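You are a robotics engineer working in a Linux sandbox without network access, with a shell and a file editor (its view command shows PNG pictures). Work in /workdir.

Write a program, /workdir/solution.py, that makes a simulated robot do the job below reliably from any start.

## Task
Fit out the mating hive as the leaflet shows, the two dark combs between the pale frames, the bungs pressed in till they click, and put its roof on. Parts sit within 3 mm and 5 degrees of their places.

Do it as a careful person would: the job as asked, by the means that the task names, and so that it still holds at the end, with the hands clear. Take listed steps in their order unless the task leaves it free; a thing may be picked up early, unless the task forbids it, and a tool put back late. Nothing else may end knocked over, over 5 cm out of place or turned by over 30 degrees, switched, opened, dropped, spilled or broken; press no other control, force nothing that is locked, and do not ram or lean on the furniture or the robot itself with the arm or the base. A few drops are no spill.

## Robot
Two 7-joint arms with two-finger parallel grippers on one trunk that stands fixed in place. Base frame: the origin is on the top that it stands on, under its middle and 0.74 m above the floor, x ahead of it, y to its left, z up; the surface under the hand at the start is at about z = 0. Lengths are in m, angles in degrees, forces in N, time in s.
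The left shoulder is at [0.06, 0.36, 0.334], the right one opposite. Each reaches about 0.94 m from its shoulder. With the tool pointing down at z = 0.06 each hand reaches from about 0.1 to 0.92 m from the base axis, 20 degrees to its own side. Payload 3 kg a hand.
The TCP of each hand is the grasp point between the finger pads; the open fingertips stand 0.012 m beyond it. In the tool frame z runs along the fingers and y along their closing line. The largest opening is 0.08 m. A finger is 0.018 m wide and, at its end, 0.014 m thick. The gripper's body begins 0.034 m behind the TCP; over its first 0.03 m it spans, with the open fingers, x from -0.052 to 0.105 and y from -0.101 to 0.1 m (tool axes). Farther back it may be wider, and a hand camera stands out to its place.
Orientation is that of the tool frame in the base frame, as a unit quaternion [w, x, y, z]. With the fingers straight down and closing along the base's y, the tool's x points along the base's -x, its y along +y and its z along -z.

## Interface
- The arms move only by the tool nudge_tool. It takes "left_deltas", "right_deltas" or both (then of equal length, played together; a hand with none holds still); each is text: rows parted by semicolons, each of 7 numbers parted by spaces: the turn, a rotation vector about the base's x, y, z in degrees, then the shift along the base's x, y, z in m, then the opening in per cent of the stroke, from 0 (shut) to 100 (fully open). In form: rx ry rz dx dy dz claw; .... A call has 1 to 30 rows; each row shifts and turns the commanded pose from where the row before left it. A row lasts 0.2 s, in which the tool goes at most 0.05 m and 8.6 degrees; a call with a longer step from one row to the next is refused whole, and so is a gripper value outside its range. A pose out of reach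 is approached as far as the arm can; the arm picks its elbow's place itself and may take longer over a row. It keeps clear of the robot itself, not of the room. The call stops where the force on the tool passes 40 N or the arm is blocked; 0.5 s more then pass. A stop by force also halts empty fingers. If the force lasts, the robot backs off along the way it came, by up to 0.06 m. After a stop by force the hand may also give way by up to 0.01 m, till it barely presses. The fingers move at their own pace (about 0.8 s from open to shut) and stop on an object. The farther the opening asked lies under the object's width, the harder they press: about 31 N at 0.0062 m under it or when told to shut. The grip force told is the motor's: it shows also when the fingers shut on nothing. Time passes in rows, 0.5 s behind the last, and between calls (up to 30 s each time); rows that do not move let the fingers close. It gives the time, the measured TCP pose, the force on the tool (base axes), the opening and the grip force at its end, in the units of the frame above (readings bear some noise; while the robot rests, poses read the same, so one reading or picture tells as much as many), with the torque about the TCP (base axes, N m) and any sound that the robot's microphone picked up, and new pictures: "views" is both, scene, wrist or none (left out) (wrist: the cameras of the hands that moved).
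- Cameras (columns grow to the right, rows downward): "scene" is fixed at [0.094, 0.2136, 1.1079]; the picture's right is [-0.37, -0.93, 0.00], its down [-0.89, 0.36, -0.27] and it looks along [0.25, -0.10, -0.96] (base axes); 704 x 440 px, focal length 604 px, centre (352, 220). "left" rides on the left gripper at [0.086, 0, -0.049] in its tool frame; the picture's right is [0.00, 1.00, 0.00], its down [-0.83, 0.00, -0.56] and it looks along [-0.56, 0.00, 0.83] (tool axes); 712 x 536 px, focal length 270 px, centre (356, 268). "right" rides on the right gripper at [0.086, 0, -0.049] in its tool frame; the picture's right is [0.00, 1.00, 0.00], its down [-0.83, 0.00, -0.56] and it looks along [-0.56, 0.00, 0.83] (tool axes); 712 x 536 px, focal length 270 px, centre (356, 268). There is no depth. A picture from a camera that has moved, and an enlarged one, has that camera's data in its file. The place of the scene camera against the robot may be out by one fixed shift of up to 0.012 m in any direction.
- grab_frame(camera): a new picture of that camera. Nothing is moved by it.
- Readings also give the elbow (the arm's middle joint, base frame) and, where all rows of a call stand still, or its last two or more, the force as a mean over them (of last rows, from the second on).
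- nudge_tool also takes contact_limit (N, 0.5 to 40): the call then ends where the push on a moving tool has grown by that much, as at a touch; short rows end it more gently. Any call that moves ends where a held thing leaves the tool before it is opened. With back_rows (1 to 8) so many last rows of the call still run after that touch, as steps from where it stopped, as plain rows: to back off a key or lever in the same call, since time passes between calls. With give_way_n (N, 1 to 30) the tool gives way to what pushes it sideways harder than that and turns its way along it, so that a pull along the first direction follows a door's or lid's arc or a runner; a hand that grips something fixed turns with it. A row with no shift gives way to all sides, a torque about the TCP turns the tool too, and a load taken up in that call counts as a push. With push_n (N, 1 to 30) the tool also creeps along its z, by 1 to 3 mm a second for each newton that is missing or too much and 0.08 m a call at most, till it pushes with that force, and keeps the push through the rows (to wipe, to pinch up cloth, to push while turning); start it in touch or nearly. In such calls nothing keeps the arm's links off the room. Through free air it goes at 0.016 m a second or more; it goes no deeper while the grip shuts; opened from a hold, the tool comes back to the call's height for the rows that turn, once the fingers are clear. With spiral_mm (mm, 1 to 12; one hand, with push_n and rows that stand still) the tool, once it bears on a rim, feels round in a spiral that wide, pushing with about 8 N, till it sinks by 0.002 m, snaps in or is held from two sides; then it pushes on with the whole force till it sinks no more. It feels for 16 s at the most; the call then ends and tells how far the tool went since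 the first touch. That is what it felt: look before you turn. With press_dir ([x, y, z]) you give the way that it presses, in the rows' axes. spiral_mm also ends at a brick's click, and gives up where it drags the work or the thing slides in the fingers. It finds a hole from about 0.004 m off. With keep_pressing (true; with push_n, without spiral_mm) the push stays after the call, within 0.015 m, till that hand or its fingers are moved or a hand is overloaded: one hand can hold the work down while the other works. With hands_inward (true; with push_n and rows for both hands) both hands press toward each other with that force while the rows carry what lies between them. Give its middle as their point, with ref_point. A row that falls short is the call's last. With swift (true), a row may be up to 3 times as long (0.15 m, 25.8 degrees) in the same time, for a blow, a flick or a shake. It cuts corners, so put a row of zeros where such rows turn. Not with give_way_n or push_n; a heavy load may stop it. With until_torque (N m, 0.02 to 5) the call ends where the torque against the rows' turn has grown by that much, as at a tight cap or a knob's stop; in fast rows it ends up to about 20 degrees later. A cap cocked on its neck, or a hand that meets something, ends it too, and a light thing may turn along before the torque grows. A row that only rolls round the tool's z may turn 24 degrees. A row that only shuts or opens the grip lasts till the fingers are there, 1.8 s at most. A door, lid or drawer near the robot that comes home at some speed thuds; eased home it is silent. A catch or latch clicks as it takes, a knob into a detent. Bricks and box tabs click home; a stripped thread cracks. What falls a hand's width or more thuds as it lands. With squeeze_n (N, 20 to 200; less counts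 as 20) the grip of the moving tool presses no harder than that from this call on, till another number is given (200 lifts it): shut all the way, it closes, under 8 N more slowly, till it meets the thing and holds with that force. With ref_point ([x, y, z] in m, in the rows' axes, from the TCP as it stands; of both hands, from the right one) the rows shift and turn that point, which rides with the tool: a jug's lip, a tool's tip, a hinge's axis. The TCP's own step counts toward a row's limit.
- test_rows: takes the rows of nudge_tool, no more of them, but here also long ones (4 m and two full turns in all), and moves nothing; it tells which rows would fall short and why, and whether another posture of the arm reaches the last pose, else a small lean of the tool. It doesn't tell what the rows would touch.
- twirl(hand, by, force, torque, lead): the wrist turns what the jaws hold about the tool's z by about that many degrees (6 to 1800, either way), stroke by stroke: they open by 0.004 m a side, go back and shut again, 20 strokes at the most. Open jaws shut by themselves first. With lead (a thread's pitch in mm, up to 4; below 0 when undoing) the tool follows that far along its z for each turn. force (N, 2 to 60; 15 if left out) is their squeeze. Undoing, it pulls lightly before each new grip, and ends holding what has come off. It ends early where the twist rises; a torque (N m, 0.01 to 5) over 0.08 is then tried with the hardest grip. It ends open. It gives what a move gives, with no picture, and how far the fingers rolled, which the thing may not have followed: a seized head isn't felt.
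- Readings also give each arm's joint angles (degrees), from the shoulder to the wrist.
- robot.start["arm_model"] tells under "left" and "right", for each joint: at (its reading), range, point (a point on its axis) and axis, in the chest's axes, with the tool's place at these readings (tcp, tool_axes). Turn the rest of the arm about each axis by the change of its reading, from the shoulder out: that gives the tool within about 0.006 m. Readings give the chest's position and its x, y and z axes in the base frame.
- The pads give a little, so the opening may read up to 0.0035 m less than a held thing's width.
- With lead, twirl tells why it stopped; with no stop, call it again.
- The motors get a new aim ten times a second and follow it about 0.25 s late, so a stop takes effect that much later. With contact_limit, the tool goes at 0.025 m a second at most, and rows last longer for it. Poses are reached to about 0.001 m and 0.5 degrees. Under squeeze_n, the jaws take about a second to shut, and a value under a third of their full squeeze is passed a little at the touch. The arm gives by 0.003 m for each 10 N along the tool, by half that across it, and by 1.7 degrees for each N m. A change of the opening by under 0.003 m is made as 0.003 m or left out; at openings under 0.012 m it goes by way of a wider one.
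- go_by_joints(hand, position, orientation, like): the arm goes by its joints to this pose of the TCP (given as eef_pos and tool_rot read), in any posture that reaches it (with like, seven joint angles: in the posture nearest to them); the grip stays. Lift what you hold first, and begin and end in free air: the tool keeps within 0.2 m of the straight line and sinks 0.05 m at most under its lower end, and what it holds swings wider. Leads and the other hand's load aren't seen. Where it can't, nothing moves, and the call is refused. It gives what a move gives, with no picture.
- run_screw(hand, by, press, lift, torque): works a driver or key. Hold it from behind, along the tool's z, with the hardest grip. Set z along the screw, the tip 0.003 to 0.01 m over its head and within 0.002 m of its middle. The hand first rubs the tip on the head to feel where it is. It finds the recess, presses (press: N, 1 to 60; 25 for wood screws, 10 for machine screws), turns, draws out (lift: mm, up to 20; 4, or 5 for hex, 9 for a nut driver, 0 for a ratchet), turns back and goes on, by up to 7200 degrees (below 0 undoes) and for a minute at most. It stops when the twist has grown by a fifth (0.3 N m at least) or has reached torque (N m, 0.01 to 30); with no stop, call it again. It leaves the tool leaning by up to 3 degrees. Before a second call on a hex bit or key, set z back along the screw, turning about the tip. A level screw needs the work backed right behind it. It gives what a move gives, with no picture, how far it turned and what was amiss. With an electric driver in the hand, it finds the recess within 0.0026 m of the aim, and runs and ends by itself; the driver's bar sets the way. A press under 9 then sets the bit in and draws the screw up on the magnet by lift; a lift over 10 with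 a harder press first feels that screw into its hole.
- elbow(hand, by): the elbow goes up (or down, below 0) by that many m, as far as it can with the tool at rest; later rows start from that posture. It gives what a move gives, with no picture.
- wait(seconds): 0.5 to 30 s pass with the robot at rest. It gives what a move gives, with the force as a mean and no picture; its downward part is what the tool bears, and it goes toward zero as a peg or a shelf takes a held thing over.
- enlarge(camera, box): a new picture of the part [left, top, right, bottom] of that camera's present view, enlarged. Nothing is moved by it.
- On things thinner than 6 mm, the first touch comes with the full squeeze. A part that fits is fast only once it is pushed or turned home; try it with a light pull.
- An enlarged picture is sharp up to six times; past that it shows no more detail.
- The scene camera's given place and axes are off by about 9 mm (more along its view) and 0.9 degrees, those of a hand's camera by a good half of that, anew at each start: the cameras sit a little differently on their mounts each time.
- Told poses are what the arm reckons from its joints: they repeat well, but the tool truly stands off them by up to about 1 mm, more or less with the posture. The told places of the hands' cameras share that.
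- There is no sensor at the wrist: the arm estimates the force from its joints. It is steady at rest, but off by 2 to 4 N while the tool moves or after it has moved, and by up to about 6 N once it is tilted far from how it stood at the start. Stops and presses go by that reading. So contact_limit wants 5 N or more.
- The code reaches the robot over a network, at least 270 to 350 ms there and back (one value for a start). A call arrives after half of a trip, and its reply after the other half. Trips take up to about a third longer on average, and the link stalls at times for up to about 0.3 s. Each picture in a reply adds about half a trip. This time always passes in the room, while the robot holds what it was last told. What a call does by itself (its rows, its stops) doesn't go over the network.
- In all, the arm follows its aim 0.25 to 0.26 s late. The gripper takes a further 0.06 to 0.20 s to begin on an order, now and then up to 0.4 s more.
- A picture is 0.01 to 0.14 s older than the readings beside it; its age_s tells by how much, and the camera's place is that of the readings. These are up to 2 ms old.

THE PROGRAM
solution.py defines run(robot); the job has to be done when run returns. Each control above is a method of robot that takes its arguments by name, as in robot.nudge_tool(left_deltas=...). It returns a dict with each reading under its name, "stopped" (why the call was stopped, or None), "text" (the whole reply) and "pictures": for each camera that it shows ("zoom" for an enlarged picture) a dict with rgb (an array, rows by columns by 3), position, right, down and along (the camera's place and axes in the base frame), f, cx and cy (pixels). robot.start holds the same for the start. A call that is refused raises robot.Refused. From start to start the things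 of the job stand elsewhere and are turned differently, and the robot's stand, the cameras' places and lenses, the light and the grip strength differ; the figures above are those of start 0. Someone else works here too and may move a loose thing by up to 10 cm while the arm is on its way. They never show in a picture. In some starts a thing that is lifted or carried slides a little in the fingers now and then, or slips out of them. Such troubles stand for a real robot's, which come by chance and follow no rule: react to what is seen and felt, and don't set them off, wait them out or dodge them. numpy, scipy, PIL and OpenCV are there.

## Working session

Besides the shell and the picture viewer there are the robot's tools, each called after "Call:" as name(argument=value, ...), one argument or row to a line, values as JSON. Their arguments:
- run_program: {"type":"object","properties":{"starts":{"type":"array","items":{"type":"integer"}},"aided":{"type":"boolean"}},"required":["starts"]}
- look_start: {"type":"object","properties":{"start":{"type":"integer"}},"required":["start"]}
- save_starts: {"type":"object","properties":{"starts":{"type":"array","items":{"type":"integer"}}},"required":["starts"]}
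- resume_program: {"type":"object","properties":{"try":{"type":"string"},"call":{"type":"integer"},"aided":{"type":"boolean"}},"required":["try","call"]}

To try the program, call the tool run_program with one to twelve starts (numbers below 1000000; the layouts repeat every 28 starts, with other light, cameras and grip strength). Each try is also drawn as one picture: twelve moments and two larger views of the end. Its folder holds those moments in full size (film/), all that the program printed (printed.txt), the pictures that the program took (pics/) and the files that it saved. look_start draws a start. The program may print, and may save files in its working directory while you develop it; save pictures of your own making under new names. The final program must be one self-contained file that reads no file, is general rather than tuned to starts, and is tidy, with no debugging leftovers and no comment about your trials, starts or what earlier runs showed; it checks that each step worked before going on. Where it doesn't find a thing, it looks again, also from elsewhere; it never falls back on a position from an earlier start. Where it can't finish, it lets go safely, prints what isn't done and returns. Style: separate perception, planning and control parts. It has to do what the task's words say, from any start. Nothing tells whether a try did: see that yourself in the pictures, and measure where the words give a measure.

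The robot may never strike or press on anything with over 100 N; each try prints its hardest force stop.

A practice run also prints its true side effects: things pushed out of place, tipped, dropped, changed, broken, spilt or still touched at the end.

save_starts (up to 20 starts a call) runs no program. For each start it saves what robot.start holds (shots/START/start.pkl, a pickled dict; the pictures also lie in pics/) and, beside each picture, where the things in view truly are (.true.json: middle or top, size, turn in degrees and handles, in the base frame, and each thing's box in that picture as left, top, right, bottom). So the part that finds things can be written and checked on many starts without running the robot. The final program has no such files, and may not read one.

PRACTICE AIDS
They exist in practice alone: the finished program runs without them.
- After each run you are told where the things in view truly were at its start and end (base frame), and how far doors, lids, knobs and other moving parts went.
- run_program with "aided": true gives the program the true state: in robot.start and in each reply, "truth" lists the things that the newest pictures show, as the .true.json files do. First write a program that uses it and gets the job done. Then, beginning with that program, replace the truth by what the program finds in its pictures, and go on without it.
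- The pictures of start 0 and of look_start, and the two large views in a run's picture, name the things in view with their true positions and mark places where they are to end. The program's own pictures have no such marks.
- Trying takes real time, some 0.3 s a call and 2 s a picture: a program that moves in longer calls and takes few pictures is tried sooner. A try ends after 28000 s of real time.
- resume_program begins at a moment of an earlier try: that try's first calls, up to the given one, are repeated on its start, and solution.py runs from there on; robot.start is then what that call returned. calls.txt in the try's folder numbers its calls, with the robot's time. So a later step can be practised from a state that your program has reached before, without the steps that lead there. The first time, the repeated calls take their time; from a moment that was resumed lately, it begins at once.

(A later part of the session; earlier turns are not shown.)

```bash
cd /workdir; cat src/f_planner.py | sed -n 1,340p
```

```text
@dataclass
class Grasp:
    hold: Hold
    tool: np.ndarray  # the tool's pose in the thing's frame
    cost: float

    @property
    def opening(self):
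        return (self.hold.width + self.hold.spare) * MM


@dataclass
class Stroke:
    """A way of the tool, in straight legs, between a thing and free air."""
    way: list  # the tool's poses from the contact to the entry
    path: np.ndarray  # the postures along it
    rest: np.ndarray  # the other arm's posture meanwhile
    cost: float

    @property
    def contact(self):
        return self.way[0]

    @property
    def entry(self):
        return self.way[-1]


@dataclass
class Meeting:
    """The other hand takes a thing over."""
    hand: object
    grasp: Grasp
    arrive: Stroke = None
    leave: Stroke = None


@dataclass
class Slide:
    """One hand presses on a thing and moves it over the table."""
    hand: object
    stroke: Stroke
    cost: float
    opening: float
    motion: np.ndarray = None  # from the thing's pose to where it is to be


@dataclass
class Transfer:
    """One hand takes a thing and sets it down at a target."""
    hand: object
    grasp: Grasp
    cost: float
    final: bool = True  # whether the target is the part's seat
    pick: Stroke = None  # None if the hand has it already
    meeting: Meeting = None
    place: Stroke = None
    target: np.ndarray = None

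    @property
    def fitter(self):
        """The hand that sets the thing down."""
        return self.meeting.hand if self.meeting else self.hand


def tool_down(position, yaw, tilt=0.0):
    """The fingers down; a tilt above 0 lifts the camera's side."""
    return shift(*position) @ turn("z", yaw) @ turn("y", 180 + tilt)


def tool_for_view(mount, target, yaw, pitch, distance):
    """The tool pose that aims its camera at a point, pitched from straight down toward the yaw."""
    tool = tool_down((0, 0, 0), yaw, np.degrees(np.arccos(mount[2, 2])) - pitch)
    return shift(*(target - apply(tool @ mount, [0, 0, distance]))) @ tool


def fingertip_reach(tilt):
    """How far the lowest corner of tilted fingers lies under the TCP."""
    return (12 * np.cos(np.radians(tilt)) + 9 * np.sin(np.radians(abs(tilt)))) * MM


def grasps(holds, pose, ground=Scene.TABLE):
    """The ways to pinch a thing from above, where the closing line isn't too steep, as deep as the ground allows."""
    for hold in holds:
        closing, point = pose[:3, :3] @ hold.axis, apply(pose, np.array(hold.point) * MM)
        down = unit(closing[2] * closing - Z)
        fingers = Boxes.join([finger_boxes((hold.width + hold.spare) * MM), finger_boxes(hold.width * MM)])
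        for flip, tilt in itertools.product(hold.flips, hold.tilts) if abs(closing[2]) < 0.75 else ():
            tool = shift(*point - fingertip_reach(tilt) * down) @ from_axes(flip * closing, down) @ turn("y", tilt)
            lack = 0.7 * MM - fingers.at(shift(*hold.depth * MM * down) @ tool).clearance(ground, 0.7 * MM)
            depth = hold.depth * MM - lack / -down[2]
            if depth > MM:
                yield Grasp(hold, inverse(pose) @ shift(*depth * down) @ tool,
                            hold.cost + (tilt / 22) ** 2 + (tilt < 0) * 0.3)


def landing(thing, pad, attitude, opening):
    """The tool's pose once its lowest fingertips have come down on a thing over a point of it, or None."""
    fingers = finger_boxes(opening)
    tips = fingers.at(attitude).corners()
    tool = shift(*apply(thing.pose, pad) - tips[tips[:, 2] < tips[:, 2].min() + MM].mean(0) + 0.1 * Z) @ attitude
    for _ in range(12):
        room = fingers.at(tool).clearance(thing.boxes)
        tool = raised(tool, -room)
        if room < 0.2 * MM:
            return tool if PALM.at(tool).clearance(thing.boxes) > 6 * MM else None
    return None


def blindness(thing, grasp, hand):
    """A cost for holding the excluder so that the camera sees only its upper edge, and so no turn in the fingers."""
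    return 3.0 * (thing.shape is EXCLUDER and abs((grasp.tool @ hand.mount)[0, 3]) < thing.shape.extent[1][0] + 7 * MM)


def release_height(part, grasp):
    """How far over its seat the fingers have to let a part go."""
    tips = finger_boxes(grasp.opening).at(part.seat @ grasp.tool).corners()[:, 2].min()
    return max(part.finger_floor * MM - tips, 0.0)


def sphere_gap(boxes, centres, radii):
    distances = boxes.distance(centres.reshape(-1, 3)).reshape(centres.shape[:-1])
    return (distances - radii).min()


def shortest_path(nodes, passable):
    """The indices of the shortest chain of postures from the first to the second, or None."""
    queue, settled = [(0.0, [0])], set()
    while queue:
        _, path = heapq.heappop(queue)
        here = path[-1]
        if here in settled or here and not passable(path[-2], here):
            continue
        if here == 1:
            return path
        settled.add(here)
        for onward in set(range(len(nodes))) - settled:
            length = np.abs(np.diff(nodes[path + [onward, 1]], axis=0)).max(1).sum()
            heapq.heappush(queue, (length + 30 * len(path), path + [onward]))
    return None


class Planner:
    """Finds postures, ways and grasps that keep clear of the things and of the robot itself."""

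    CARRY_HEIGHT = 0.27
    EASY = 7.0  # the cost of a transfer up to which no detour is sought
    LEANS = (((0, 0), (25, 0)), ((-25, 0), (45, 0), (0, 25), (0, -25), (30, 30), (30, -30)))  # tilts and rolls

    def __init__(self, scene, hands):
        self.scene, self.hands = scene, hands
        self.random = np.random.default_rng(0)
        self.failures = []  # hands and contacts of the strokes that went wrong in the present step
        self.endings = {}  # for a part, the ways to seat it after a hand-over

    def other(self, hand):
        return next(other for other in self.hands if other is not hand)

    # ----- clearance

    def gaps(self, hand, postures, body, obstacles, rest, meeting=False):
        """The least gap of an arm to the things, and that of it and its hand to the robot."""
        other = self.other(hand)
        mine, theirs = hand.arm.spheres(postures), other.arm.spheres(rest)
        my_hand = body.along(hand.arm.tool(postures))
        their_hand = (PALM if meeting else other.body).at(other.arm.tool(rest))
        radii, limb, trunk = Arm.RADII, Arm.LIMB, Arm.TRUNK
        between = np.linalg.norm(mine[:, :, None] - theirs, axis=3) - radii[:, None] - radii
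        own = min(sphere_gap(body, apply(inverse(tool), centres[trunk]), radii[trunk])
                  for tool, centres in zip(hand.arm.tool(postures), mine))
        return np.array([sphere_gap(obstacles, mine[:, limb], radii[limb]),
                         min(sphere_gap(their_hand, mine[:, limb], radii[limb]), between.min(), own,
                             sphere_gap(my_hand, theirs, radii), my_hand.clearance(their_hand))])

    def stroke(self, hand, way, opening, obstacles, partner=None):
        """The easiest postures for a way of the tool, given from the contact back to the entry, or None.

        Where the hands meet, partner is the other arm's posture.
        """
        poses = way[:1] + [pose for a, b in zip(way, way[1:]) for pose in line(a, b, step=0.025)]
        fingers = finger_boxes(opening).along(poses).clearance(obstacles)
        palm = PALM.along(poses).clearance(obstacles)
        first = hand.arm.easy_postures(way[0]) if fingers > 0 and palm > 2 * MM else []
        if not len(first):
            return None
        paths = hand.arm.follow(first, poses)
        strains = hand.arm.strain(paths).max(1) + np.maximum(np.ptp(paths, axis=1).max(1) - 40, 0) / 15
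        tightness = 3 * np.exp(-palm / 0.005) + np.exp(-fingers / 0.002)
        tightness += 1.5 * sum(who is hand and close(failed, way[0], 0.04, 20) for who, failed in self.failures)
        meeting = partner is not None
        rests = [partner] if meeting else (self.rest(self.other(hand)), self.rest(self.other(hand), way[0]))
        best = None
        for index in np.argsort(strains)[:(strains < Arm.STRAIN_LIMIT).sum()]:
            for effort, rest in enumerate(rests):
                cost = strains[index] + tightness + effort
                if best is None or cost + 0.4 < best.cost:
                    room = self.gaps(hand, paths[index], hand_boxes(opening), obstacles, rest, meeting)
                    cost += 4 * np.exp(-room.min() / 0.012)
                    if room.min() > 5 * MM and (best is None or cost < best.cost):
                        best = Stroke(way, paths[index], rest, cost)
        return best

    # ----- ways through free air

    def rest(self, hand, work=None):
        """A posture in which an idle arm is out of the way; with work, its shoulder turns its slim side there."""
        side, shoulder = hand.side, hand.arm.shoulder
        offset = [0.32, side * max(side * (self.scene.centre[1] - shoulder[1]) + 0.45, 0.0), 0.08]
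        if work is None:
            return hand.arm.easy_postures(tool_down(shoulder + offset, heading(offset)))[0]
        inward = np.clip(-0.65 * side * heading(work[:3, 3] - shoulder), -10, 60)
        return np.array([inward, -20, -inward - max(abs(heading(offset)), 35), 115, 0, 80, 0])

    def posture(self, hand, tools):
        """The easiest clear posture for any of several tool poses, and that pose."""
        obstacles, rest = self.scene.obstacles([hand.load]), self.other(hand).joints
        options = [(hand.arm.strain(joints) + np.abs(joints - hand.joints).max() / 150, joints, tool)
                   for tool in tools if hand.body.at(tool).clearance(obstacles) >= 0.025
                   for joints in hand.arm.easy_postures(tool, 3)]
        for _, joints, tool in sorted(options, key=lambda option: option[0]):
            if self.gaps(hand, joints[None], hand.body, obstacles, rest).min() > 0.025:
                return joints, tool
        raise Trouble(f"the {hand.name} arm has no clear posture there")

    def viewpoint(self, hand, target, yaws, pitches, distances):
        """The easiest posture and tool pose among some ways of looking at a point."""
        return self.posture(hand, [tool_for_view(hand.mount, np.array(target), *way)
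                                   for way in itertools.product(yaws, pitches, distances)])

    def leg_gaps(self, hand, start, end, obstacles, pits):
        """The least gaps to the things and to the robot on the straight way in joint space."""
        postures = np.linspace(start, end, 3 + int(np.abs(end - start).max() / 4))
        tools = hand.arm.tool(postures)
        places = tools[:, :3, 3]
        if (np.linalg.norm(places - np.linspace(places[0], places[-1], len(places)), axis=1).max() > 0.16
                or places[:, 2].min() < min(places[0, 2], places[-1, 2]) - 0.035
                or any(pit.distance(hand.load_middles(tools)).min() < 0 for pit in pits)):
            return -np.ones(2)
        room = hand.body.along(tools).clearance(obstacles)
        if room < -0.02:
            return -np.ones(2)
        return np.minimum(self.gaps(hand, postures, hand.body, obstacles, self.other(hand).joints), [room, 1])

    def vias(self, hand, ends, pits):
        """Postures to pass through: first some beside the ends and round the pits, then batches of random ones."""
        tools, beside = hand.arm.tool(ends), []
        corners = np.vstack([np.zeros((0, 3))] + [pit.grown(0.035).corners()[::2] for pit in pits])
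        corners[:, 2] = tools[:, 2, 3].max()
        for end, tool in zip(ends, tools):
            offsets = [(0, 0, 0.08), (0, 0, 0.18), (0.1, 0, 0.1), (-0.1, 0, 0.1), (0, 0.15, 0.02), (0, -0.15, 0.02),
                       (0, 0.15, 0.12), (0, -0.15, 0.12), (0.05, 0.1, 0.05), (0.05, -0.1, 0.05), *corners - tool[:3, 3]]
            beside += [hand.arm.follow(end[None], line(tool, shift(*by) @ tool, step=0.05))[0, -1] for by in offsets]
        yield beside + [ends.mean(0)] + ([] if self.scene.centre is None else [self.rest(hand)])
        for _ in range(1 if pits else 3):
            shares = np.clip(self.random.uniform(-0.5, 1.5, (40, 1)), 0, 1)
            scatter = self.random.uniform(5, 25, (40, 1)) * self.random.standard_normal((40, 7))
            yield ends[0] + shares * (ends[1] - ends[0]) + scatter

    def route_round(self, hand, goal, pits):
        """Postures by which an arm gets to a goal while its load keeps off some pits, or None."""
        obstacles, nodes = self.scene.obstacles([hand.load]), [np.array(hand.joints), goal]

        @lru_cache(None)
        def room(one, two):
            return self.leg_gaps(hand, nodes[one], nodes[two], obstacles, pits)

        def passable(one, two):
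            tightest = np.minimum(room(one, one), room(two, two))
            return (room(one, two) >= np.minimum(0.023, tightest - 0.2 * np.abs(tightest) - 0.5 * MM)).all()

        if room(1, 1).min() < MM:
            return None
        if passable(0, 1):
            return [goal]
        for vias in self.vias(hand, np.array(nodes), pits):
            nodes += [via for via in vias if hand.arm.strain(via) < 1.5 * Arm.STRAIN_LIMIT
                      and self.leg_gaps(hand, via, via, obstacles, pits).min() > 0.015]
            path = shortest_path(np.array(nodes), passable)
            if path:
                return [nodes[index] for index in path[1:]]
        return None

    def route(self, hand, goal):
        """Postures by which an arm gets to a goal; a load goes round the open hive where it can."""
        ends = hand.arm.tool(np.array([hand.joints, goal]))
        pits = [pit for pit in (self.scene.pits(hand.load) if hand.load else [])
                if pit.distance(hand.load_middles(ends)).min() > 0]
        route = pits and self.route_round(hand, goal, pits) or self.route_round(hand, goal, [])
        if not route:
            raise OutOfReach(f"the {hand.name} arm has no clear way")
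        return route

    # ----- taking and setting down

    def lifts(self, way, least_rise):
        """A way led on to the height for carrying or, with a penalty, less high: the robot may be in its own way."""
        rises = max(self.CARRY_HEIGHT - way[-1][2, 3], least_rise), least_rise
        return [(penalty, way + [raised(way[-1], rise)]) for penalty, rise in zip((0, 2), rises)]

    def ways_to_seat(self, part, grasp, seat):
        """Ways with penalties. A part that may sink comes in along the hive, lined up with it; the gate before it."""
        drop, hive = release_height(part, grasp), self.scene.hive.pose
        way = [raised(seat @ grasp.tool, height) for height in (drop, part.stops[0] * MM)]
        runs = np.array([-1, 1]) * (HIVE.extent[1][1] + part.shape.extent[1][1] + 0.035) - part.seat[1, 3]
        legs = [(3 * (abs(run) - 0.08), (0, run, 0)) for run in runs] * part.may_sink
        if part.standoff:
            way.append(shift(*0.01 * Z - part.standoff * MM * hive[:3, 0]) @ way[-1])
            legs += [(penalty + 0.7, leg + 0.035 * Z) for penalty, leg in legs] + [(0.7, (-0.04, 0, 0.05))]
            above, level = self.lifts(way, 0.01)[:1], [(0, way)]
        else:
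            above = level = self.lifts(way, max(HIVE_RIM + 20 - part.seat[2, 3] / MM - part.stops[0], 20) * MM)
        return ([(penalty + 2.5 * part.may_sink, way) for penalty, way in above]
                + [(penalty + extra, way + [shift(*hive[:3, :3] @ leg) @ way[-1]])
                   for penalty, way in level for extra, leg in legs])

    def easiest(self, hand, ways, opening, obstacles):
        """The easiest stroke on any of some ways with penalties, or None."""
        best = None
        for penalty, way in sorted(ways, key=lambda entry: entry[0]):
            stroke = None if best and best.cost < penalty + 3 else self.stroke(hand, way, opening, obstacles)
            if stroke and (best is None or stroke.cost + penalty < best.cost):
                best = replace(stroke, cost=stroke.cost + penalty)
        return best

    def pick(self, hand, thing, grasp):
        """The stroke to a grasp: the fingers come from above or, under an overhang, along themselves."""
        contact, own = thing.pose @ grasp.tool, thing.shape.screens.at(thing.pose)
        shut, obstacles = finger_boxes((grasp.hold.width + 2) * MM).at(contact), self.scene.obstacles([thing])
        if shut.clearance(Boxes.join([own, obstacles])) < 0 or PALM.at(contact).clearance(thing.boxes) < 3 * MM:
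            return None
        for back in (unit(Z - contact[2, 1] * contact[:3, 1]), -contact[:3, 2]):
            way = [contact, shift(*0.045 * back) @ contact]
            if hand_boxes(grasp.opening).along(line(*way, step=0.009)).clearance(own) > 0:
                return self.easiest(hand, self.lifts(way, 0.075), grasp.opening, obstacles)
        return None

    def way_off(self, hand):
        """The stroke that takes a new load away: the way back, or up or aslant if that would brush against a thing."""
        way, obstacles = hand.stroke.way, self.scene.obstacles(table=False)
        rise, starts = (way[-1] - way[0])[2, 3], [raised(way[0], 0.02)]
```

```bash
cd /workdir; cat src/f_planner.py | sed -n 341,660p
```

```text
        starts += [shift(*0.018 * turn("z", angle)[:3, 0]) @ starts[0] for angle in range(0, 360, 45)]

        def room(option):
            poses = [pose for a, b in zip(option, option[1:]) for pose in line(a, b, step=0.01)]
            return hand.body.along(poses[:9]).clearance(obstacles, 0.014) + 3 * MM * (option is way)

        options = [way] + [[way[0], start, raised(start, rise - 0.02)] for start in starts]
        return replace(hand.stroke, way=max(options, key=room))

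    def openers(self, thing, final=True):
        """Transfers that so far have only a hand and a grasp."""
        ground = Scene.TABLE if thing.shape.is_at_rest(thing.pose) else self.scene.solids([thing])
        return [Transfer(hand, grasp, grasp.cost + blindness(thing, grasp, hand), final)
                for grasp in grasps(thing.holds, thing.pose, ground) for hand in self.hands]

    def with_picks(self, thing, plans):
        """Those of some transfers whose hands can take the thing, the easiest first."""
        strokes = [(plan, self.pick(plan.hand, thing, plan.grasp)) for plan in plans]
        return sorted((replace(plan, pick=stroke, cost=plan.cost + stroke.cost) for plan, stroke in strokes if stroke),
                      key=lambda plan: plan.cost)

    def with_place(self, thing, plan, targets):
        """A transfer led on to the easiest of some targets, or None."""
        obstacles, options = self.scene.obstacles([thing]), []
        for target in targets:
            contact = target @ plan.grasp.tool
            lack = max(MM - finger_boxes(plan.grasp.opening).at(contact).corners()[:, 2].min(), 0)
            if contact[2, 2] < (-0.6 if plan.final else 0.1) and lack < 0.012:
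                target, contact = raised(target, lack), raised(contact, lack)
                ways = self.ways_to_seat(thing, plan.grasp, target) if plan.final else self.lifts([contact], 0.1)
                load = thing.shape.boxes.at(inverse(plan.grasp.tool))
                ways = [(penalty, way) for penalty, way in ways if load.at(way[-1]).clearance(obstacles) > 5 * MM
                        and (len(way) < 4 or load.along(line(*way[-2:])).clearance(obstacles) > 5 * MM)]
                place = self.easiest(plan.hand, ways, (plan.grasp.hold.width + 1) * MM, obstacles)
                options += [replace(plan, place=place, target=target, cost=plan.cost + place.cost)] if place else []
        return min(options, key=lambda option: option.cost, default=None)

    def complete(self, thing, plans, targets):
        """The best of some transfers, given easiest first, that can go on to one of the targets, or None."""
        best = None
        for plan in plans:
            if best and plan.cost + 1 > best.cost:
                break
            best = min(filter(None, (best, self.with_place(thing, plan, targets))), key=lambda p: p.cost, default=None)
        return best

    def to_seat(self, part):
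        """The easiest way to bring a part from where it is, maybe in a hand, to its seat, or None."""
        held = [Transfer(hand, hand.grasp, 0.0) for hand in self.hands if hand.load is part]
        plans = held or self.openers(part)
        fitting = [plan for plan in plans if plan.grasp.hold.fits and (part.seat @ plan.grasp.tool)[2, 2] < -0.6]
        direct = self.complete(part, fitting if held else self.with_picks(part, fitting), self.scene.seats(part))
        if direct or part.upright:
            return direct
        plans = self.with_hand_overs(part, plans, (2 if held else 8) * MM)
        for plan in (plans if held else self.with_picks(part, plans))[:6]:
            meeting = self.meeting(part, plan.hand, plan.grasp, plan.meeting.grasp)
            if meeting:
                return replace(plan, meeting=meeting)
        return None

    # ----- a part that lies on its side, as the gate does, is lifted by one hand and taken over by the other

    def takers(self, part):
        """The easiest transfers by which each hand can seat a part that it has been given."""
        if part not in self.endings:
            seats, self.endings[part] = self.scene.seats(part), []
            fitting = [grasp for grasp in grasps(part.holds, seats[0]) if grasp.hold.fits and grasp.cost < 3.8]
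            for hand in self.hands:
                plans = [Transfer(hand, grasp, grasp.cost + blindness(part, grasp, hand)) for grasp in fitting]
                ends = filter(None, (self.with_place(part, plan, seats[:1]) for plan in plans))
                for end, seat in itertools.product(sorted(ends, key=lambda end: end.cost)[:48 // len(seats)], seats):
                    grasp = replace(end.grasp, tool=inverse(seat) @ seats[0] @ end.grasp.tool)
                    self.endings[part].append(replace(end, grasp=grasp, target=seat))
        return self.endings[part]

    def with_hand_overs(self, part, plans, least_gap):
        """Those of some transfers that leave room for the other hand to take the part and go on to the seat."""
        takers = [(end, hand_boxes(end.grasp.opening).at(end.grasp.tool)) for end in self.takers(part)]
        results = []
        for plan in plans:
            giver = hand_boxes(plan.grasp.opening).at(plan.grasp.tool)
            rooms = [(giver.clearance(taker), end) for end, taker in takers if end.hand is not plan.hand]
            options = [(0.5 * end.cost + 3 * np.exp(-room / 0.008), end) for room, end in rooms if room > least_gap]
            if options:
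                cost, end = min(options, key=lambda option: option[0])
                results.append(replace(plan, place=end.place, target=end.target, cost=plan.cost + cost,
                                       meeting=Meeting(end.hand, end.grasp)))
        return results

    def meeting_poses(self, part, given, taken, side):
        """Poses of a part in free air, with penalties, in which each hand comes from its own side."""
        pits, places = Boxes.join(self.scene.pits(part)), []
        for x, y in itertools.product((0.36, 0.43, 0.5, 0.57), np.arange(-0.28, 0.3, 0.07)):
            room = max(pits.distance(np.array([[x, y, 0.32]]))[0], 0)
            places.append((3 * np.exp(-room / 0.03) + 4 * np.hypot(x - 0.45, y), shift(x, y, 0.32)))
        across, up = unit(given.tool[:3, 2] - taken.tool[:3, 2]), -given.tool[:3, 2] - taken.tool[:3, 2]
        opposed = np.linalg.norm(up) < 0.7
        up = unit(np.cross(across, taken.tool[:3, 1]) if opposed else up)
        local = inverse(shift(*part.shape.middle) @ from_axes(across, up))
        turns = itertools.product(range(0, 360, 45) if opposed else (0, 30, -30), (0, 15, -15), (0, -30, 30))
        turns = [turn("z", swing + 90 - 90 * side) @ turn("x", lean) @ turn("y", roll) for roll, lean, swing in turns]
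        places = sorted(places, key=lambda entry: entry[0])[:4] + [(3, shift(0.45, 0, 0.32))]
        return [(penalty, place @ spin @ local) for penalty, place in places for spin in turns]

    def meeting(self, part, giver, given, taken):
        """Where and how the two hands meet."""
        taker, obstacles, best, least = self.other(giver), self.scene.obstacles([part]), None, np.inf
        for penalty, pose in self.meeting_poses(part, given, taken, taker.side):
            if least < penalty + 3:
                break
            give, take = ([pose @ grasp.tool, pose @ grasp.tool @ shift(z=-0.08)] for grasp in (given, taken))
            held = giver.arm.easy_postures(give[0], 1)
            arrive = len(held) and self.stroke(taker, take, taken.opening, obstacles, held[0])
            leave = arrive and self.stroke(giver, give, given.opening, obstacles, arrive.path[0])
            if leave and penalty + arrive.cost + leave.cost < least:
                best, least = Meeting(taker, taken, arrive, leave), penalty + arrive.cost + leave.cost
        return best

    # ----- making room

    def next_move(self, part):
        """The thing to move next for fitting a part, and the way: straight to the seat if that is easy enough."""
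        self.endings = {}
        direct = self.to_seat(part)
        if part.pose is None:
            moves = []
        elif direct is None:
            moves = self.ways_out(part)
        else:
            moves = self.detours(part, direct.cost)
        move = next((move for move in moves if move[1]), (part, direct))
        if move[1] is None:
            raise DeadEnd(f"there is no way to take the {part.name} to its seat")
        return move

    def detours(self, part, cost):
        """Things with plans, which may be None, that spare a hard way to the seat or one that keeps going wrong."""
        if len(self.failures) >= 4 and not part.upright:
            self.failures = []
            yield part, self.draw_out(part)
        if cost > self.EASY:
            limit = min(cost - 2, self.EASY + 1.5)
            detour = self.slide(part, limit) or part.upright and self.relay(part, limit)
            yield part, detour if detour and detour.cost < cost else None

    def ways_out(self, part):
        """Things with plans, which may be None, for when a part can't go to its seat from where it lies."""
        yield part, self.slide(part, np.inf) or self.relay(part, np.inf)
        yield from self.clearings(part, lambda: self.to_seat(part) or self.slide(part, np.inf))
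        yield part, self.draw_out(part)
        yield from self.clearings(part, lambda: self.draw_out(part))

    def clearings(self, part, way):
        """A part's neighbours, with plans to set them aside if that opens a way for the part."""
        for thing in self.neighbours(part):
            def helps(spot):
                with thing.imagined_at(spot):
                    return bool(way())

            yield thing, self.relay(thing, np.inf, helps) if helps(None) else None

    def neighbours(self, part):
        """The other parts that stand on the table or have fallen near a part, the nearest first."""
        loose = [other for other in self.scene.known([part])
                 if other.lays and (other.pose[2, 3] < 4 * MM or not other.upright)]
        gaps = [(other.boxes.clearance(part.boxes, 0.15), other) for other in loose]
        return [other for distance, other in sorted(gaps, key=lambda entry: entry[0]) if distance < 0.12]

    def outreach(self, point):
        """How far a place lies from the nearer arm's foot."""
        return min(np.linalg.norm((point - hand.arm.shoulder)[:2]) for hand in self.hands)

    def remoteness(self, point):
        """A cost for places that lie too near to an arm's foot or too far from both."""
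        return 30 * max(0.3 - self.outreach(point), 0) + 10 * max(self.outreach(point) - 0.62, 0)

    def glide_test(self, part):
        """A test for poses of a part: on the table, and no nearer to any thing than is safe or than the part now is."""
        fixtures = self.scene.obstacles(self.scene.things, table=False)
        limits = [(boxes, min(part.boxes.clearance(boxes) - 1.5 * MM, 6 * MM))
                  for boxes in [thing.boxes for thing in self.scene.known([part])] + [fixtures]]

        def clear(poses):
            swept, on_table = part.shape.boxes.along(poses), abs(poses[-1][1, 3] - self.scene.centre[1]) < 0.6
            return on_table and all(swept.clearance(boxes) > least for boxes, least in limits)

        return clear

    def free_motions(self, part, longest):
        """The straight ways over the table that are free for a part, each with a cost."""
        clear = self.glide_test(part)
        for way in range(0, 360, 15):
            reached = part.pose
            for distance in (0.03, 0.05, 0.075, 0.1, 0.14, 0.19, 0.25, 0.32):
                motion = shift(*distance * turn("z", way)[:3, 0])
                if distance > longest or not clear(line(reached, motion @ part.pose, 0.01)):
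                    break
                reached = motion @ part.pose
                yield 8 * distance + self.remoteness(apply(motion, part.middle)), motion

    def motions_to_picks(self, part, plans, limit):
        """Motions after which one of some transfers can begin at a cost under a limit, the best first."""
        plans = sorted(plans, key=lambda plan: plan.cost)[:60]
        obstacles, options, rated = self.scene.obstacles([part], table=False), [], []
        for effort, motion in self.free_motions(part, 0.33):
            end = motion @ part.pose
            rooms = [hand_boxes(plan.grasp.opening).at(end @ plan.grasp.tool).clearance(obstacles) for plan in plans]
            roomy = sorted(((plan.cost + 10 * np.exp(-room / 0.01), plan) for room, plan in zip(rooms, plans)
                            if room > 7 * MM), key=lambda entry: entry[0])
            options += [(effort + roomy[0][0], effort, motion, [plan for _, plan in roomy[:8]])] if roomy else []
        for _, effort, motion, plans in sorted(options, key=lambda option: option[0])[:40]:
            with part.imagined_at(motion @ part.pose):
                picks = self.with_picks(part, plans)
            rated += [(effort + picks[0].cost, motion)] if picks and picks[0].cost < limit else []
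        return [motion for _, motion in sorted(rated, key=lambda entry: entry[0])[:12]]

    def slide(self, part, limit):
        """A way to slide a low part to where bringing it to its seat costs less than the limit, or None."""
        presses = self.presses(part) if part.boxes.corners()[:, 2].max() < 0.07 else []
        if not presses:
            return None
        plans = self.openers(part)
        plans = (filter(None, (self.with_place(part, plan, self.scene.seats(part)) for plan in plans)) if part.upright
                 else self.with_hand_overs(part, plans, 12 * MM))
        slides = (self.press_and_slide(part, presses, motion) for motion in self.motions_to_picks(part, plans, limit))
        return next(filter(None, slides), None)

    def draw_out(self, part):
        """A way to slide a part to where a hand can take it or, failing that, further into the open; or None."""
        presses, obstacles = self.presses(part), self.scene.obstacles([part], table=False)
        if not presses:
            return None

        def crowding(motion):
            return 8 * np.exp(-max(part.boxes.at(motion).clearance(obstacles, 0.15), 0) / 0.05)

        leans, present = self.scene.leans(part), crowding(np.eye(4)) + self.remoteness(part.middle)
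        free = self.free_motions(part, 0.12 if leans else 0.33)
        rated = [(effort + crowding(motion), motion) for effort, motion in free]
        motions = [] if leans else self.motions_to_picks(part, self.openers(part), np.inf)
        motions += [motion for cost, motion in sorted(rated, key=lambda entry: entry[0])[:30] if cost < present - 0.3]
        return next(filter(None, (self.press_and_slide(part, presses, motion) for motion in motions)), None)

    def presses(self, part):
        """The easiest ways to set the fingertips on a part; leaning far, or with one finger, only if there are few."""
        obstacles, slides = self.scene.obstacles([part]), []
        for leans in self.LEANS:
            ways = itertools.product(enumerate(part.pads), range(0, 360, 30), leans) if len(slides) < 8 else ()
            for (rank, pad), yaw, (tilt, roll) in ways:
                attitude, opening = tool_down((0, 0, 0), yaw, tilt) @ turn("x", roll), 0.08 * bool(roll)
                contact = landing(part, np.array(pad) * MM, attitude, opening)
                for hand in self.hands if contact is not None else ():
                    stroke = self.stroke(hand, [raised(contact, rise) for rise in (0, 0.045, 0.12)], opening, obstacles)
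                    penalty = 0.6 * min(rank, 1) + np.hypot(tilt, roll) / 20
                    slides += [Slide(hand, stroke, stroke.cost + penalty, opening)] if stroke else []
        return sorted(slides, key=lambda slide: slide.cost)[:16]

    def press_and_slide(self, part, presses, motion):
        """The easiest of some presses that can go on with a motion, or None. A part that leans may sink meanwhile."""
        obstacles, slides = self.scene.obstacles([part]), []
        for press in presses:
            way = press.stroke.way
            fall = np.clip(way[0][2, 3] - 0.037, 0, 0.03) * self.scene.leans(part)
            whole = [motion @ way[-1], raised(motion @ way[0], -fall), *way]
            stroke = self.stroke(press.hand, whole, press.opening, obstacles)
            if stroke:
                cost = stroke.cost + press.cost
                slides.append(replace(press, stroke=replace(stroke, way=way), cost=cost, motion=motion))
        return min(slides, key=lambda slide: slide.cost, default=None)

    # ----- setting a thing aside

    def free_spots(self, thing, lay, hand, near):
        """Pairs of opposite poses in which a hand can lay a thing on the table to be taken up again, the best first."""
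        obstacles, front = self.scene.obstacles([thing], table=False), apply(self.scene.hive.pose, [-0.1, 0, 0])
        tall = Boxes.join(other.boxes for other in self.scene.known([thing]) if other.shape is not BUNG)
        lay, spots = shift(*-apply(lay, thing.shape.middle)[:2]) @ lay, []
        for x, y, yaw in itertools.product(np.arange(0.2, 0.68, 0.04), np.arange(-0.56, 0.6, 0.04), (0, 90)):
            point = np.array([x, self.scene.centre[1] + y, 0])
            pair = [shift(*point) @ turn("z", yaw + half) @ lay for half in (0, 180)]
            boxes, outreach = thing.shape.boxes.at(pair[0]), self.outreach(point)
            if (outreach > 0.24 and 0.24 < np.linalg.norm((point - hand.arm.shoulder)[:2]) < 0.76
                    and np.linalg.norm(point - front) > 0.22 and boxes.clearance(obstacles) > 0.02):
                spots.append((3 * np.exp(-boxes.clearance(tall, 0.1) / 0.04) + 12 * max(0.34 - outreach, 0)
                              + np.linalg.norm(point - near) + abs(point[1]) * (lay[2, 2] < 0.9), pair))
        return [pair for _, pair in sorted(spots, key=lambda entry: entry[0])]

    def relay(self, moved, limit, helps=None):
        """A way to set a thing on a free spot that helps, and from which fitting it costs under a limit; or None."""
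        for lay in moved.lays:
            plans = [plan for plan in self.openers(moved, final=False)
                     if (lay @ plan.grasp.tool)[2, 2] < 0.1 and abs((lay @ plan.grasp.tool)[2, 1]) < 0.5]
            picks, tries = self.with_picks(moved, plans), 8
            for pair in self.free_spots(moved, lay, picks[0].hand, moved.middle)[:30] if picks else ():
                plan = tries > 0 and self.complete(moved, picks[:16], pair)
                if plan:
                    with moved.imagined_at(plan.target):
                        onward = self.to_seat(moved)
                    tries -= not moved.upright
                    if onward and onward.cost < min(limit, self.EASY + 1.5 + 3 * bool(onward.meeting)):
                        if helps is None or helps(plan.target):
                            return plan
                        tries -= 3
        return None

    def putting_back(self, hand):
        """A way to set a held thing down: where it lay, on a free spot, or at worst as it hangs from the fingers."""
        thing, plan = hand.load, Transfer(hand, hand.grasp, 0.0, final=False)
        hanging = tool_down(hand.tool[:3, 3], 0) @ inverse(hand.grasp.tool)
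        hanging = raised(hanging, -thing.shape.boxes.at(hanging).corners()[:, 2].min())
        spots = (pair for lay in [*thing.lays, hanging]
                 for pair in self.free_spots(thing, lay, hand, hanging[:3, 3])[:12])
        for targets in itertools.chain([[hand.origin]] * (hand.origin is not None), spots):
            result = self.with_place(thing, plan, targets)
            if result:
                return result
        raise DeadEnd(f"there is no way to put the {thing.name} back")
```

```bash
cd /workdir; cat src/h_job.py
```

```text
class Job:
    """Carries out the leaflet's steps and checks each of them."""

    # Where to aim (mm from the measured seat) after each time that a part has caught on an edge.
    OFFSETS = ((0, 0), (0, 0.8), (0, -0.8), (1, 0), (-1, 0), (0, 1.6), (0, -1.6), (2, 0), (-2, 0), (0, 0))
    TOLERANCE = 4.5 * MM  # a part that hasn't sunk into its seat stands off by more than this

    def __init__(self, robot):
        self.link, self.scene = Link(robot), Scene()
        self.hands = [Hand(self.link, name) for name in HANDS]
        self.planner, self.watch = Planner(self.scene, self.hands), Watch(self.scene)
        self.attempts = []  # hands and contacts of the strokes begun in the present move

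    # ----- getting about

    def travel(self, hand, posture, tool=None):
        if tool is not None or np.abs(hand.joints - posture).max() > 5:
            *vias, last = self.planner.route(hand, posture)
            for via in vias:
                hand.go(via)
            hand.go(last, tool)

    def make_way(self, hand, rest=None):
        """Send the other arm to its rest."""
        other = self.planner.other(hand)
        rest = self.planner.rest(other) if rest is None else rest
        try:
            self.travel(other, rest)
        except Trouble:
            self.travel(hand, self.planner.rest(hand))
            self.travel(other, rest)

    def approach(self, hand, stroke):
        self.attempts.append((hand, stroke.contact))
        self.make_way(hand, stroke.rest)
        self.travel(hand, stroke.path[-1], stroke.entry)
        hand.stroke = stroke

    def withdraw(self, hand, legs=None):
        """Leave the present stroke, or its first legs, the way the tool came; gently at first."""
        stroke, hand.stroke, gentle = hand.stroke, None, 0.03
        try:
            for start, end in list(zip(stroke.way, stroke.way[1:]))[:legs] if stroke else ():
                direction = unit((end - start)[:3, 3])
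                length = direction @ (end - hand.aim)[:3, 3]
                for stretch, step in ((min(length, gentle), 0.008), (length - gentle, 0.03)):
                    if stretch > MM:
                        hand.move(shift(*stretch * direction) @ hand.aim, step)
                gentle = 0.0 if length > MM else gentle
        except Slip:
            hand.stroke = stroke
            raise

    # ----- looking

    def look(self, hand):
        return hand.look(self.planner.other(hand))

    def look_at(self, hand, target, yaws=range(0, 360, 45), pitches=(0,), distances=(0.45,)):
        """A list with a picture of a point, empty if the arm can't get there."""
        try:
            self.travel(hand, *self.planner.viewpoint(hand, target, yaws, pitches, distances))
        except Trouble:
            return []
        return [self.look(hand)]

    def survey(self):
        """Find the hive, align both cameras on it, and find all other things."""
        views = []
        for x, y in ((0.34, 0.33), (0.45, 0.2), (0.4, 0.45)):
            for hand in self.hands:
                views += self.look_at(hand, (x, y * hand.side, 0), (0,), distances=(0.58,))
            self.watch.first_sight_of_hive(views[-2:])
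            if self.scene.hive.pose is not None:
                break
        else:
            raise Trouble("the hive is nowhere to be seen")
        for hand in self.hands:
            views += self.align_camera(hand, [view for view in views if view.camera is hand.camera])
        for thing in self.missing():
            self.watch.find(thing, views)

    def align_camera(self, hand, earlier):
        """Look at the hive from round about, from more sides if need be, to align a camera. Returns the new views."""
        self.make_way(hand)
        hive, views = self.scene.hive, []
        middle = apply(hive.pose, [0, 0, 0.08])
        toward = heading(middle - hand.arm.shoulder)
        for swings in ((-70, 0, 70), (-35, 35, 110)):
            for swing, pitches in zip(swings, ((15, 25, 5), (30, 40, 20), (20, 10, 30))):
                yaws = toward + swing * hand.side + np.array([0, -20, 20])
                views += self.look_at(hand, middle, yaws, pitches, (0.34, 0.42, 0.5))
            views += self.look_at(hand, middle + [0.22, 0.15 * hand.side, -0.08])
            pose = calibrate(hand.camera, earlier + views, hive.pose)
            if pose is not None:
                hive.pose = pose
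                return views
        raise Trouble(f"the hive's edges are not clear enough to align the {hand.name} camera")

    def missing(self):
        return [thing for thing in self.scene.things
                if thing.pose is None and thing not in [hand.load for hand in self.hands]]

    def onlookers(self, point):
        """The hands, first the one that is better placed to look at a point."""
        return sorted(self.hands,
                      key=lambda hand: abs(np.linalg.norm(hand.arm.shoulder - point) - 0.5) + bool(hand.load))

    def look_round(self, point):
        """Pictures of a place on the table from above and from the sides."""
        target, views = np.r_[point[:2], 0.05], []
        for hand in self.onlookers(target):
            if len(views) < 3:
                self.make_way(hand)
                views += self.look_at(hand, target, pitches=(0, 10), distances=(0.42, 0.5))
                for yaw in heading(target - hand.arm.shoulder) + np.array([0, -110, 110]):
                    views += self.look_at(hand, target, yaw + np.array([0, -25, 25]), (22, 32), (0.33, 0.4))
        return views

    def look_for_missing(self):
        """Look where things went missing, and then at the table from more places, until every thing is found."""
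        views = []
        for thing in self.missing():
            if thing.lost_at is not None:
                views = self.look_round(thing.lost_at)
                if views:
                    self.watch.find(thing, views, thing.lost_at)
                    self.watch.notice_changes(views, [thing])
        for x, y in ((0.15, 0.2), (0.15, -0.2), (-0.05, 0.35), (-0.05, -0.35), (0.2, 0.45), (0.2, -0.45), (0.25, 0)):
            if not self.missing():
                return
            target = shift(x, y)[:3, 3] + self.scene.centre
            hand = self.onlookers(target)[0]
            self.make_way(hand)
            views += self.look_at(hand, target, pitches=(0, 15), distances=(0.45, 0.55))
            for thing in self.missing() if views else ():
                self.watch.find(thing, views)

    def close_in(self, hand, thing, stroke):
        """Bring the tool near to its place on a thing, watching for changes. Returns the way that is left."""
        planned, back = thing.pose, shift_between(*stroke.way[:2])
        for near in (False, True):
            if near:
                hand.move(back @ thing.pose @ inverse(planned) @ stroke.contact)
            view = self.look(hand)
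            seen = self.watch.follow(thing, view)
            others = [] if near else self.watch.notice_changes([view], [thing])
            if others or not seen or not close(planned, thing.pose, 0.008, 6):
                raise Trouble(f"the {(others or [thing])[0].name} is not where it was")
        contact = thing.pose @ inverse(planned) @ stroke.contact
        return blend(back @ contact, contact, 0.25), contact

    def measure_load(self, hand, view):
        pose = self.watch.free_pose(hand.load.shape, [hand.load_pose], view, hand.tool, Watch.HELD)
        if pose is None:
            raise Trouble(f"the {hand.load.name} can't be made out in the {hand.name} hand")
        hand.grasp = replace(hand.grasp, tool=inverse(pose) @ hand.tool)

    # ----- moving things

    def take(self, thing, plan):
        hand = plan.hand
        hand.set_opening(plan.grasp.opening)
        self.approach(hand, plan.pick)
        near, contact = self.close_in(hand, thing, plan.pick)
        if hand.feel([hand.trimmed(near), hand.trimmed(contact)]):
            if gap(hand.tool, contact)[0] > 3 * MM:
                raise Trouble(f"the {hand.name} hand met something on the way to the {thing.name}")
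            hand.move(raised(hand.tool, 0.5 * MM))
        hand.grip(thing, replace(plan.grasp, tool=inverse(thing.pose) @ hand.tool))
        hand.stroke = self.planner.way_off(hand)
        self.withdraw(hand)

    def hand_over(self, plan):
        giver, taker, meeting = plan.hand, plan.fitter, plan.meeting
        thing = giver.load
        taker.set_opening(meeting.grasp.opening)
        self.make_way(giver)
        self.travel(giver, meeting.arrive.rest, meeting.leave.contact)
        self.measure_load(giver, self.look(giver))
        self.travel(taker, meeting.arrive.path[-1], meeting.arrive.entry)
        taker.stroke, pose = meeting.arrive, giver.load_pose
        for standoff in (0.06, 0.03):
            taker.move(pose @ meeting.grasp.tool @ shift(z=-standoff))
            pose = self.watch.offered_pose(thing, pose, self.look(taker))
            if pose is None:
                raise Trouble(f"the {taker.name} hand can't make out the {thing.name}")
            if gap(pose, giver.load_pose)[1] > 90:
                giver.origin = None if giver.origin is None else giver.origin @ inverse(giver.load_pose) @ pose
                giver.grasp = replace(giver.grasp, tool=inverse(pose) @ giver.tool)
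                raise Trouble(f"the {thing.name} is the other way round")
        contact = taker.trimmed(pose @ meeting.grasp.tool)
        if taker.feel([contact @ shift(z=-0.025), contact]):
            raise Trouble(f"the {taker.name} hand met something on the way to the {thing.name}")
        taker.grip(thing, replace(meeting.grasp, tool=inverse(pose) @ taker.tool))
        giver.stroke, taker.stroke = meeting.leave, None
        giver.let_go()
        self.withdraw(giver)

    def set_down(self, plan):
        """Lower the held thing until it stands, and let it go."""
        hand, thing = plan.hand, plan.hand.load
        self.approach(hand, plan.place)
        force = 6.0
        try:
            self.measure_load(hand, self.look(hand))
        except Trouble:
            force = 12.0  # it may have swung in the fingers, and the table is to swing it back
        goal = plan.target @ hand.grasp.tool
        hand.move(shift_between(*plan.place.way) @ goal)
        if not hand.feel([raised(goal, 0.006)], force, 0.01):
            hand.feel([raised(goal, -3 * MM)], step=MM)
        self.scene.set_pose(thing, hand.load_pose)
        hand.let_go()
        self.withdraw(hand)
        self.watch.follow(thing, self.look(hand))

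    def slide(self, thing, plan):
        """Land the fingertips softly on a thing and draw it along; in stages if it leans and so may sink."""
        hand = plan.hand
        hand.set_opening(max(plan.opening, 0.06))
        self.approach(hand, plan.stroke)
        _, contact = self.close_in(hand, thing, plan.stroke)
        hand.set_opening(plan.opening)
        if hand.feel([hand.trimmed(raised(contact, 6 * MM))]):
            raise Trouble(f"the {hand.name} hand met something on the way to the {thing.name}")
        start, way = hand.aim, line(hand.aim, plan.motion @ hand.aim, 0.004)
        stage = 4 if self.scene.leans(thing) else len(way)
        for first in range(0, len(way), stage):
            depth = 0.012 if stage == len(way) else 0.04
            if not hand.rub(way[first:first + stage], depth, (3.5 if thing.shape is ROOF else 2.5) * MM):
                self.planner.failures += self.attempts[-1:]
                break
        moved = hand.aim @ inverse(start)
        self.scene.set_pose(thing, raised(moved, -moved[2, 3]) @ thing.pose)
        hand.move(raised(hand.aim, 0.02), step=0.008)
        hand.move(raised(hand.aim, 0.05))
        self.withdraw(hand)
        hand.set_opening(Hand.STROKE)
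        self.watch.follow(thing, self.look(hand))

    # ----- fitting

    def seat_in_view(self, part, seat, view, screens):
        """Where a view shows a seat that was planned for; a bung's is in the crown board."""
        base = self.scene.crown if part.shape is BUNG else self.scene.hive
        pose = self.watch.steady_pose(base, view, screens)
        if pose is None:
            self.watch.notice_changes([view])
            raise Trouble(f"the {base.name} isn't seen where it was")
        hive = pose @ inverse(base.seat) if part.shape is BUNG else pose
        return min(self.scene.seats(part, hive), key=lambda option: gap(option, seat)[1])

    def preview_seat(self, part, plan):
        """Measure a seat with the empty hand, for a part that will hide it."""
        plan.fitter.set_opening(Hand.STROKE)
        self.approach(plan.fitter, plan.place)
        plan.fitter.stroke = None
        return self.seat_in_view(part, plan.target, self.look(plan.fitter), Boxes.of([]))

    def line_up(self, hand, seat, measured):
        """The aim that puts the held part on its seat, from a new picture."""
        part, view = hand.load, self.look(hand)
        self.measure_load(hand, view)
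        if measured is None:
            measured = self.seat_in_view(part, seat, view, part.shape.bulk.at(hand.load_pose))
        return hand.trimmed(measured @ hand.grasp.tool)

    def insert(self, hand, stroke, seat, measured):
        """Lower the held part onto its seat, lining it up before each narrow place and after each snag.

        Returns how far over its seat it has stopped.
        """
        part, stops = hand.load, [stop * MM for stop in hand.load.stops]
        self.approach(hand, stroke)
        goal = self.line_up(hand, seat, measured)
        for waypoint in stroke.way[:1:-1]:
            hand.move(shift_between(stroke.way[1], waypoint) @ raised(goal, stops[0]))
        hand.move(raised(hand.aim, stops[0] - (hand.aim - goal)[2, 3]), step=0.015)
        height, snags, offset = stops[0], list(self.OFFSETS), np.eye(4)
        while snags:
            goal, drop = offset @ self.line_up(hand, seat, measured), release_height(part, hand.grasp)
            onward = max([stop for stop in stops if stop < height] + [drop or -2 * MM])
            first = max(height - 0.022, onward)
            try:
                touched = (hand.feel([raised(goal, height), raised(goal, first)], 8.0, 0.002)
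                           or first > onward and hand.feel([raised(goal, onward)], 8.0))
            except OutOfReach:
                if (hand.tool - goal)[2, 3] > drop + 0.015:
                    raise
                return (hand.tool - goal)[2, 3]
            left = (hand.tool - goal)[2, 3]
            if left < drop + part.slack * MM and (touched or onward not in stops):
                return left
            height = onward
            if touched or onward not in stops:
                height = min(stop for stop in stops + [max(left + 0.006, stops[0])] if stop > left)
                offset = shift(*seat[:3, :2] @ snags.pop(0) * MM)
            hand.move(raised(hand.aim, height - (hand.aim - goal)[2, 3]), step=0.008)
        raise Trouble(f"the {part.name} doesn't go in")

    def press_home(self, hand, height, clicks):
        """Feel round for the hole if the bung stands on its rim, and push, harder each time, until it clicks."""
        if height > 3.5 * MM:
            hand.spiral(5 * MM, 12.0)
        for force in (24.0, 36.0):
            if self.link.clicks == clicks:
                hand.feel([raised(hand.tool, -(5 + 0.35 * force) * MM)], force, 1.5 * MM)
        if self.link.clicks == clicks:
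            raise Trouble(f"the {hand.load.name} doesn't click")
        hand.load.clicked = True

    def shake_down(self, hand, seat):
        """Nudge a frame to and fro between the opened fingers, in case it has landed beside its notches."""
        ways = [shift(*seat[:3, 1] * across * MM) @ hand.aim for across in (-1.5, 1.5, -2.3, 2.3, 0)]
        hand.play([pose for pose in ways for _ in range(2)])

    def sits_right(self, hand, part, seat, measured):
        """Measure a part that has been let go, and compare that with its seat."""
        view = self.look(hand)
        seat = self.seat_in_view(part, seat, view, Boxes.of([])) if part.shape is not ROOF else measured
        pose = self.watch.free_pose(part.shape, [part.pose, seat], view, upright_frame(part.shape, part.pose),
                                    [(1.5, 1.5, 1.5, 1, 1, 1), *Watch.LOOSE], [part])
        if pose is None:
            return None
        part.pose = pose
        return self.sits_at(part, seat)

    def sits_at(self, part, seat):
        middle = shift(*part.shape.middle)
        return close(part.pose @ middle, seat @ middle, self.TOLERANCE, 5 if part.shape is not BUNG else 180)

    def has_landed_right(self, part):
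        """Whether a part is in its seat already, or in its twin's, which then becomes its own."""
        if part.pose is None or part.shape is BUNG and not part.clicked:
            return False
        for twin in self.scene.twins(part):
            if any(self.sits_at(part, seat) for seat in self.scene.seats(twin)):
                part.seat, twin.seat = twin.seat, part.seat
                return True
        return False

    def fit(self, part, plan):
        measured = self.preview_seat(part, plan) if part.shape in (CROWN, ROOF) else None
        if plan.pick:
            self.take(part, plan)
        if plan.meeting:
            self.hand_over(plan)
        hand, clicks = plan.fitter, self.link.clicks
        height = self.insert(hand, plan.place, plan.target, measured)
        if part.shape is BUNG:
            self.press_home(hand, height, clicks)
        drop = release_height(part, hand.grasp)
        part.pose = raised(hand.load_pose, -drop)
        hand.let_go(2.5 * MM)
        if drop:
            self.shake_down(hand, plan.target)
        self.withdraw(hand, legs=2)
        hand.set_opening(Hand.STROKE)
        verdict = part.clicked or self.sits_right(hand, part, plan.target, measured)
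        if not verdict:
            self.travel(hand, *self.planner.viewpoint(hand, part.middle, range(0, 360, 45), (0, 15), (0.28, 0.35)))
            verdict = self.sits_right(hand, part, plan.target, measured)
        if not verdict:
            self.scene.set_pose(part, None if verdict is None else part.pose)
            raise Trouble(f"the {part.name} doesn't sit right")
        self.scene.count_fitted(part)

    # ----- the job

    def put_back(self, hand):
        self.set_down(self.planner.putting_back(hand))

    def advance(self, part, keep_hold):
        """Make the next move toward fitting a part."""
        for hand in self.hands:
            hand.check_load()
            self.withdraw(hand)
        for hand in self.hands:
            if hand.load and (hand.load is not part or part.shape in (CROWN, ROOF) or not keep_hold):
                self.put_back(hand)
        self.look_for_missing()
        if part in self.missing():
            raise DeadEnd(f"the {part.name} isn't found")
        if self.has_landed_right(part):
            return self.scene.count_fitted(part)
        thing, plan = self.planner.next_move(part)
        if isinstance(plan, Slide):
            self.slide(thing, plan)
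        elif plan.final:
            self.fit(part, plan)
        else:
            self.take(thing, plan)
            self.set_down(plan)

    def do_step(self, part):
        """Fit one part, planning anew after each trouble and looking for the part anew after a dead end."""
        tries_in_hand, dead_ends, self.planner.failures = 0, 0, []
        for _ in range(14):
            if part in self.scene.fitted or dead_ends == 3:
                break
            tries_in_hand = tries_in_hand + 1 if any(hand.load for hand in self.hands) else 0
            self.attempts = []
            try:
                self.advance(part, keep_hold=tries_in_hand <= 3)
            except DeadEnd as trouble:
                print(f"{part.name}: {trouble}")
                part.lose()
                tries_in_hand, dead_ends = 3, dead_ends + 1
            except Trouble as trouble:
                print(f"{part.name}: {trouble}")
                self.planner.failures += self.attempts[-1:] * (4 if isinstance(trouble, OutOfReach) else 1)
        if part not in self.scene.fitted:
            raise Trouble(f"the {part.name} could not be fitted")

    def stand_clear(self):
        """Empty both hands and take them to their rests."""
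        for action, hand in itertools.product((self.withdraw, self.put_back, self.make_way), self.hands):
            try:
                if action != self.put_back or hand.load:
                    action(hand)
            except Trouble as trouble:
                print(f"{hand.name} hand: {trouble}")

    def run(self):
        try:
            self.survey()
            for part in self.scene.parts:
                self.do_step(part)
        except Exception as trouble:  # whatever it is, the hands are to end empty and clear
            print(f"Stopped: {trouble!r}")
        if self.scene.centre is not None:
            self.stand_clear()
        undone = [part.name for part in self.scene.parts if part not in self.scene.fitted]
        print(f"Not done: {', '.join(undone)}." if undone else "The hive is fitted out.")


def run(robot):
    Job(robot).run()
```

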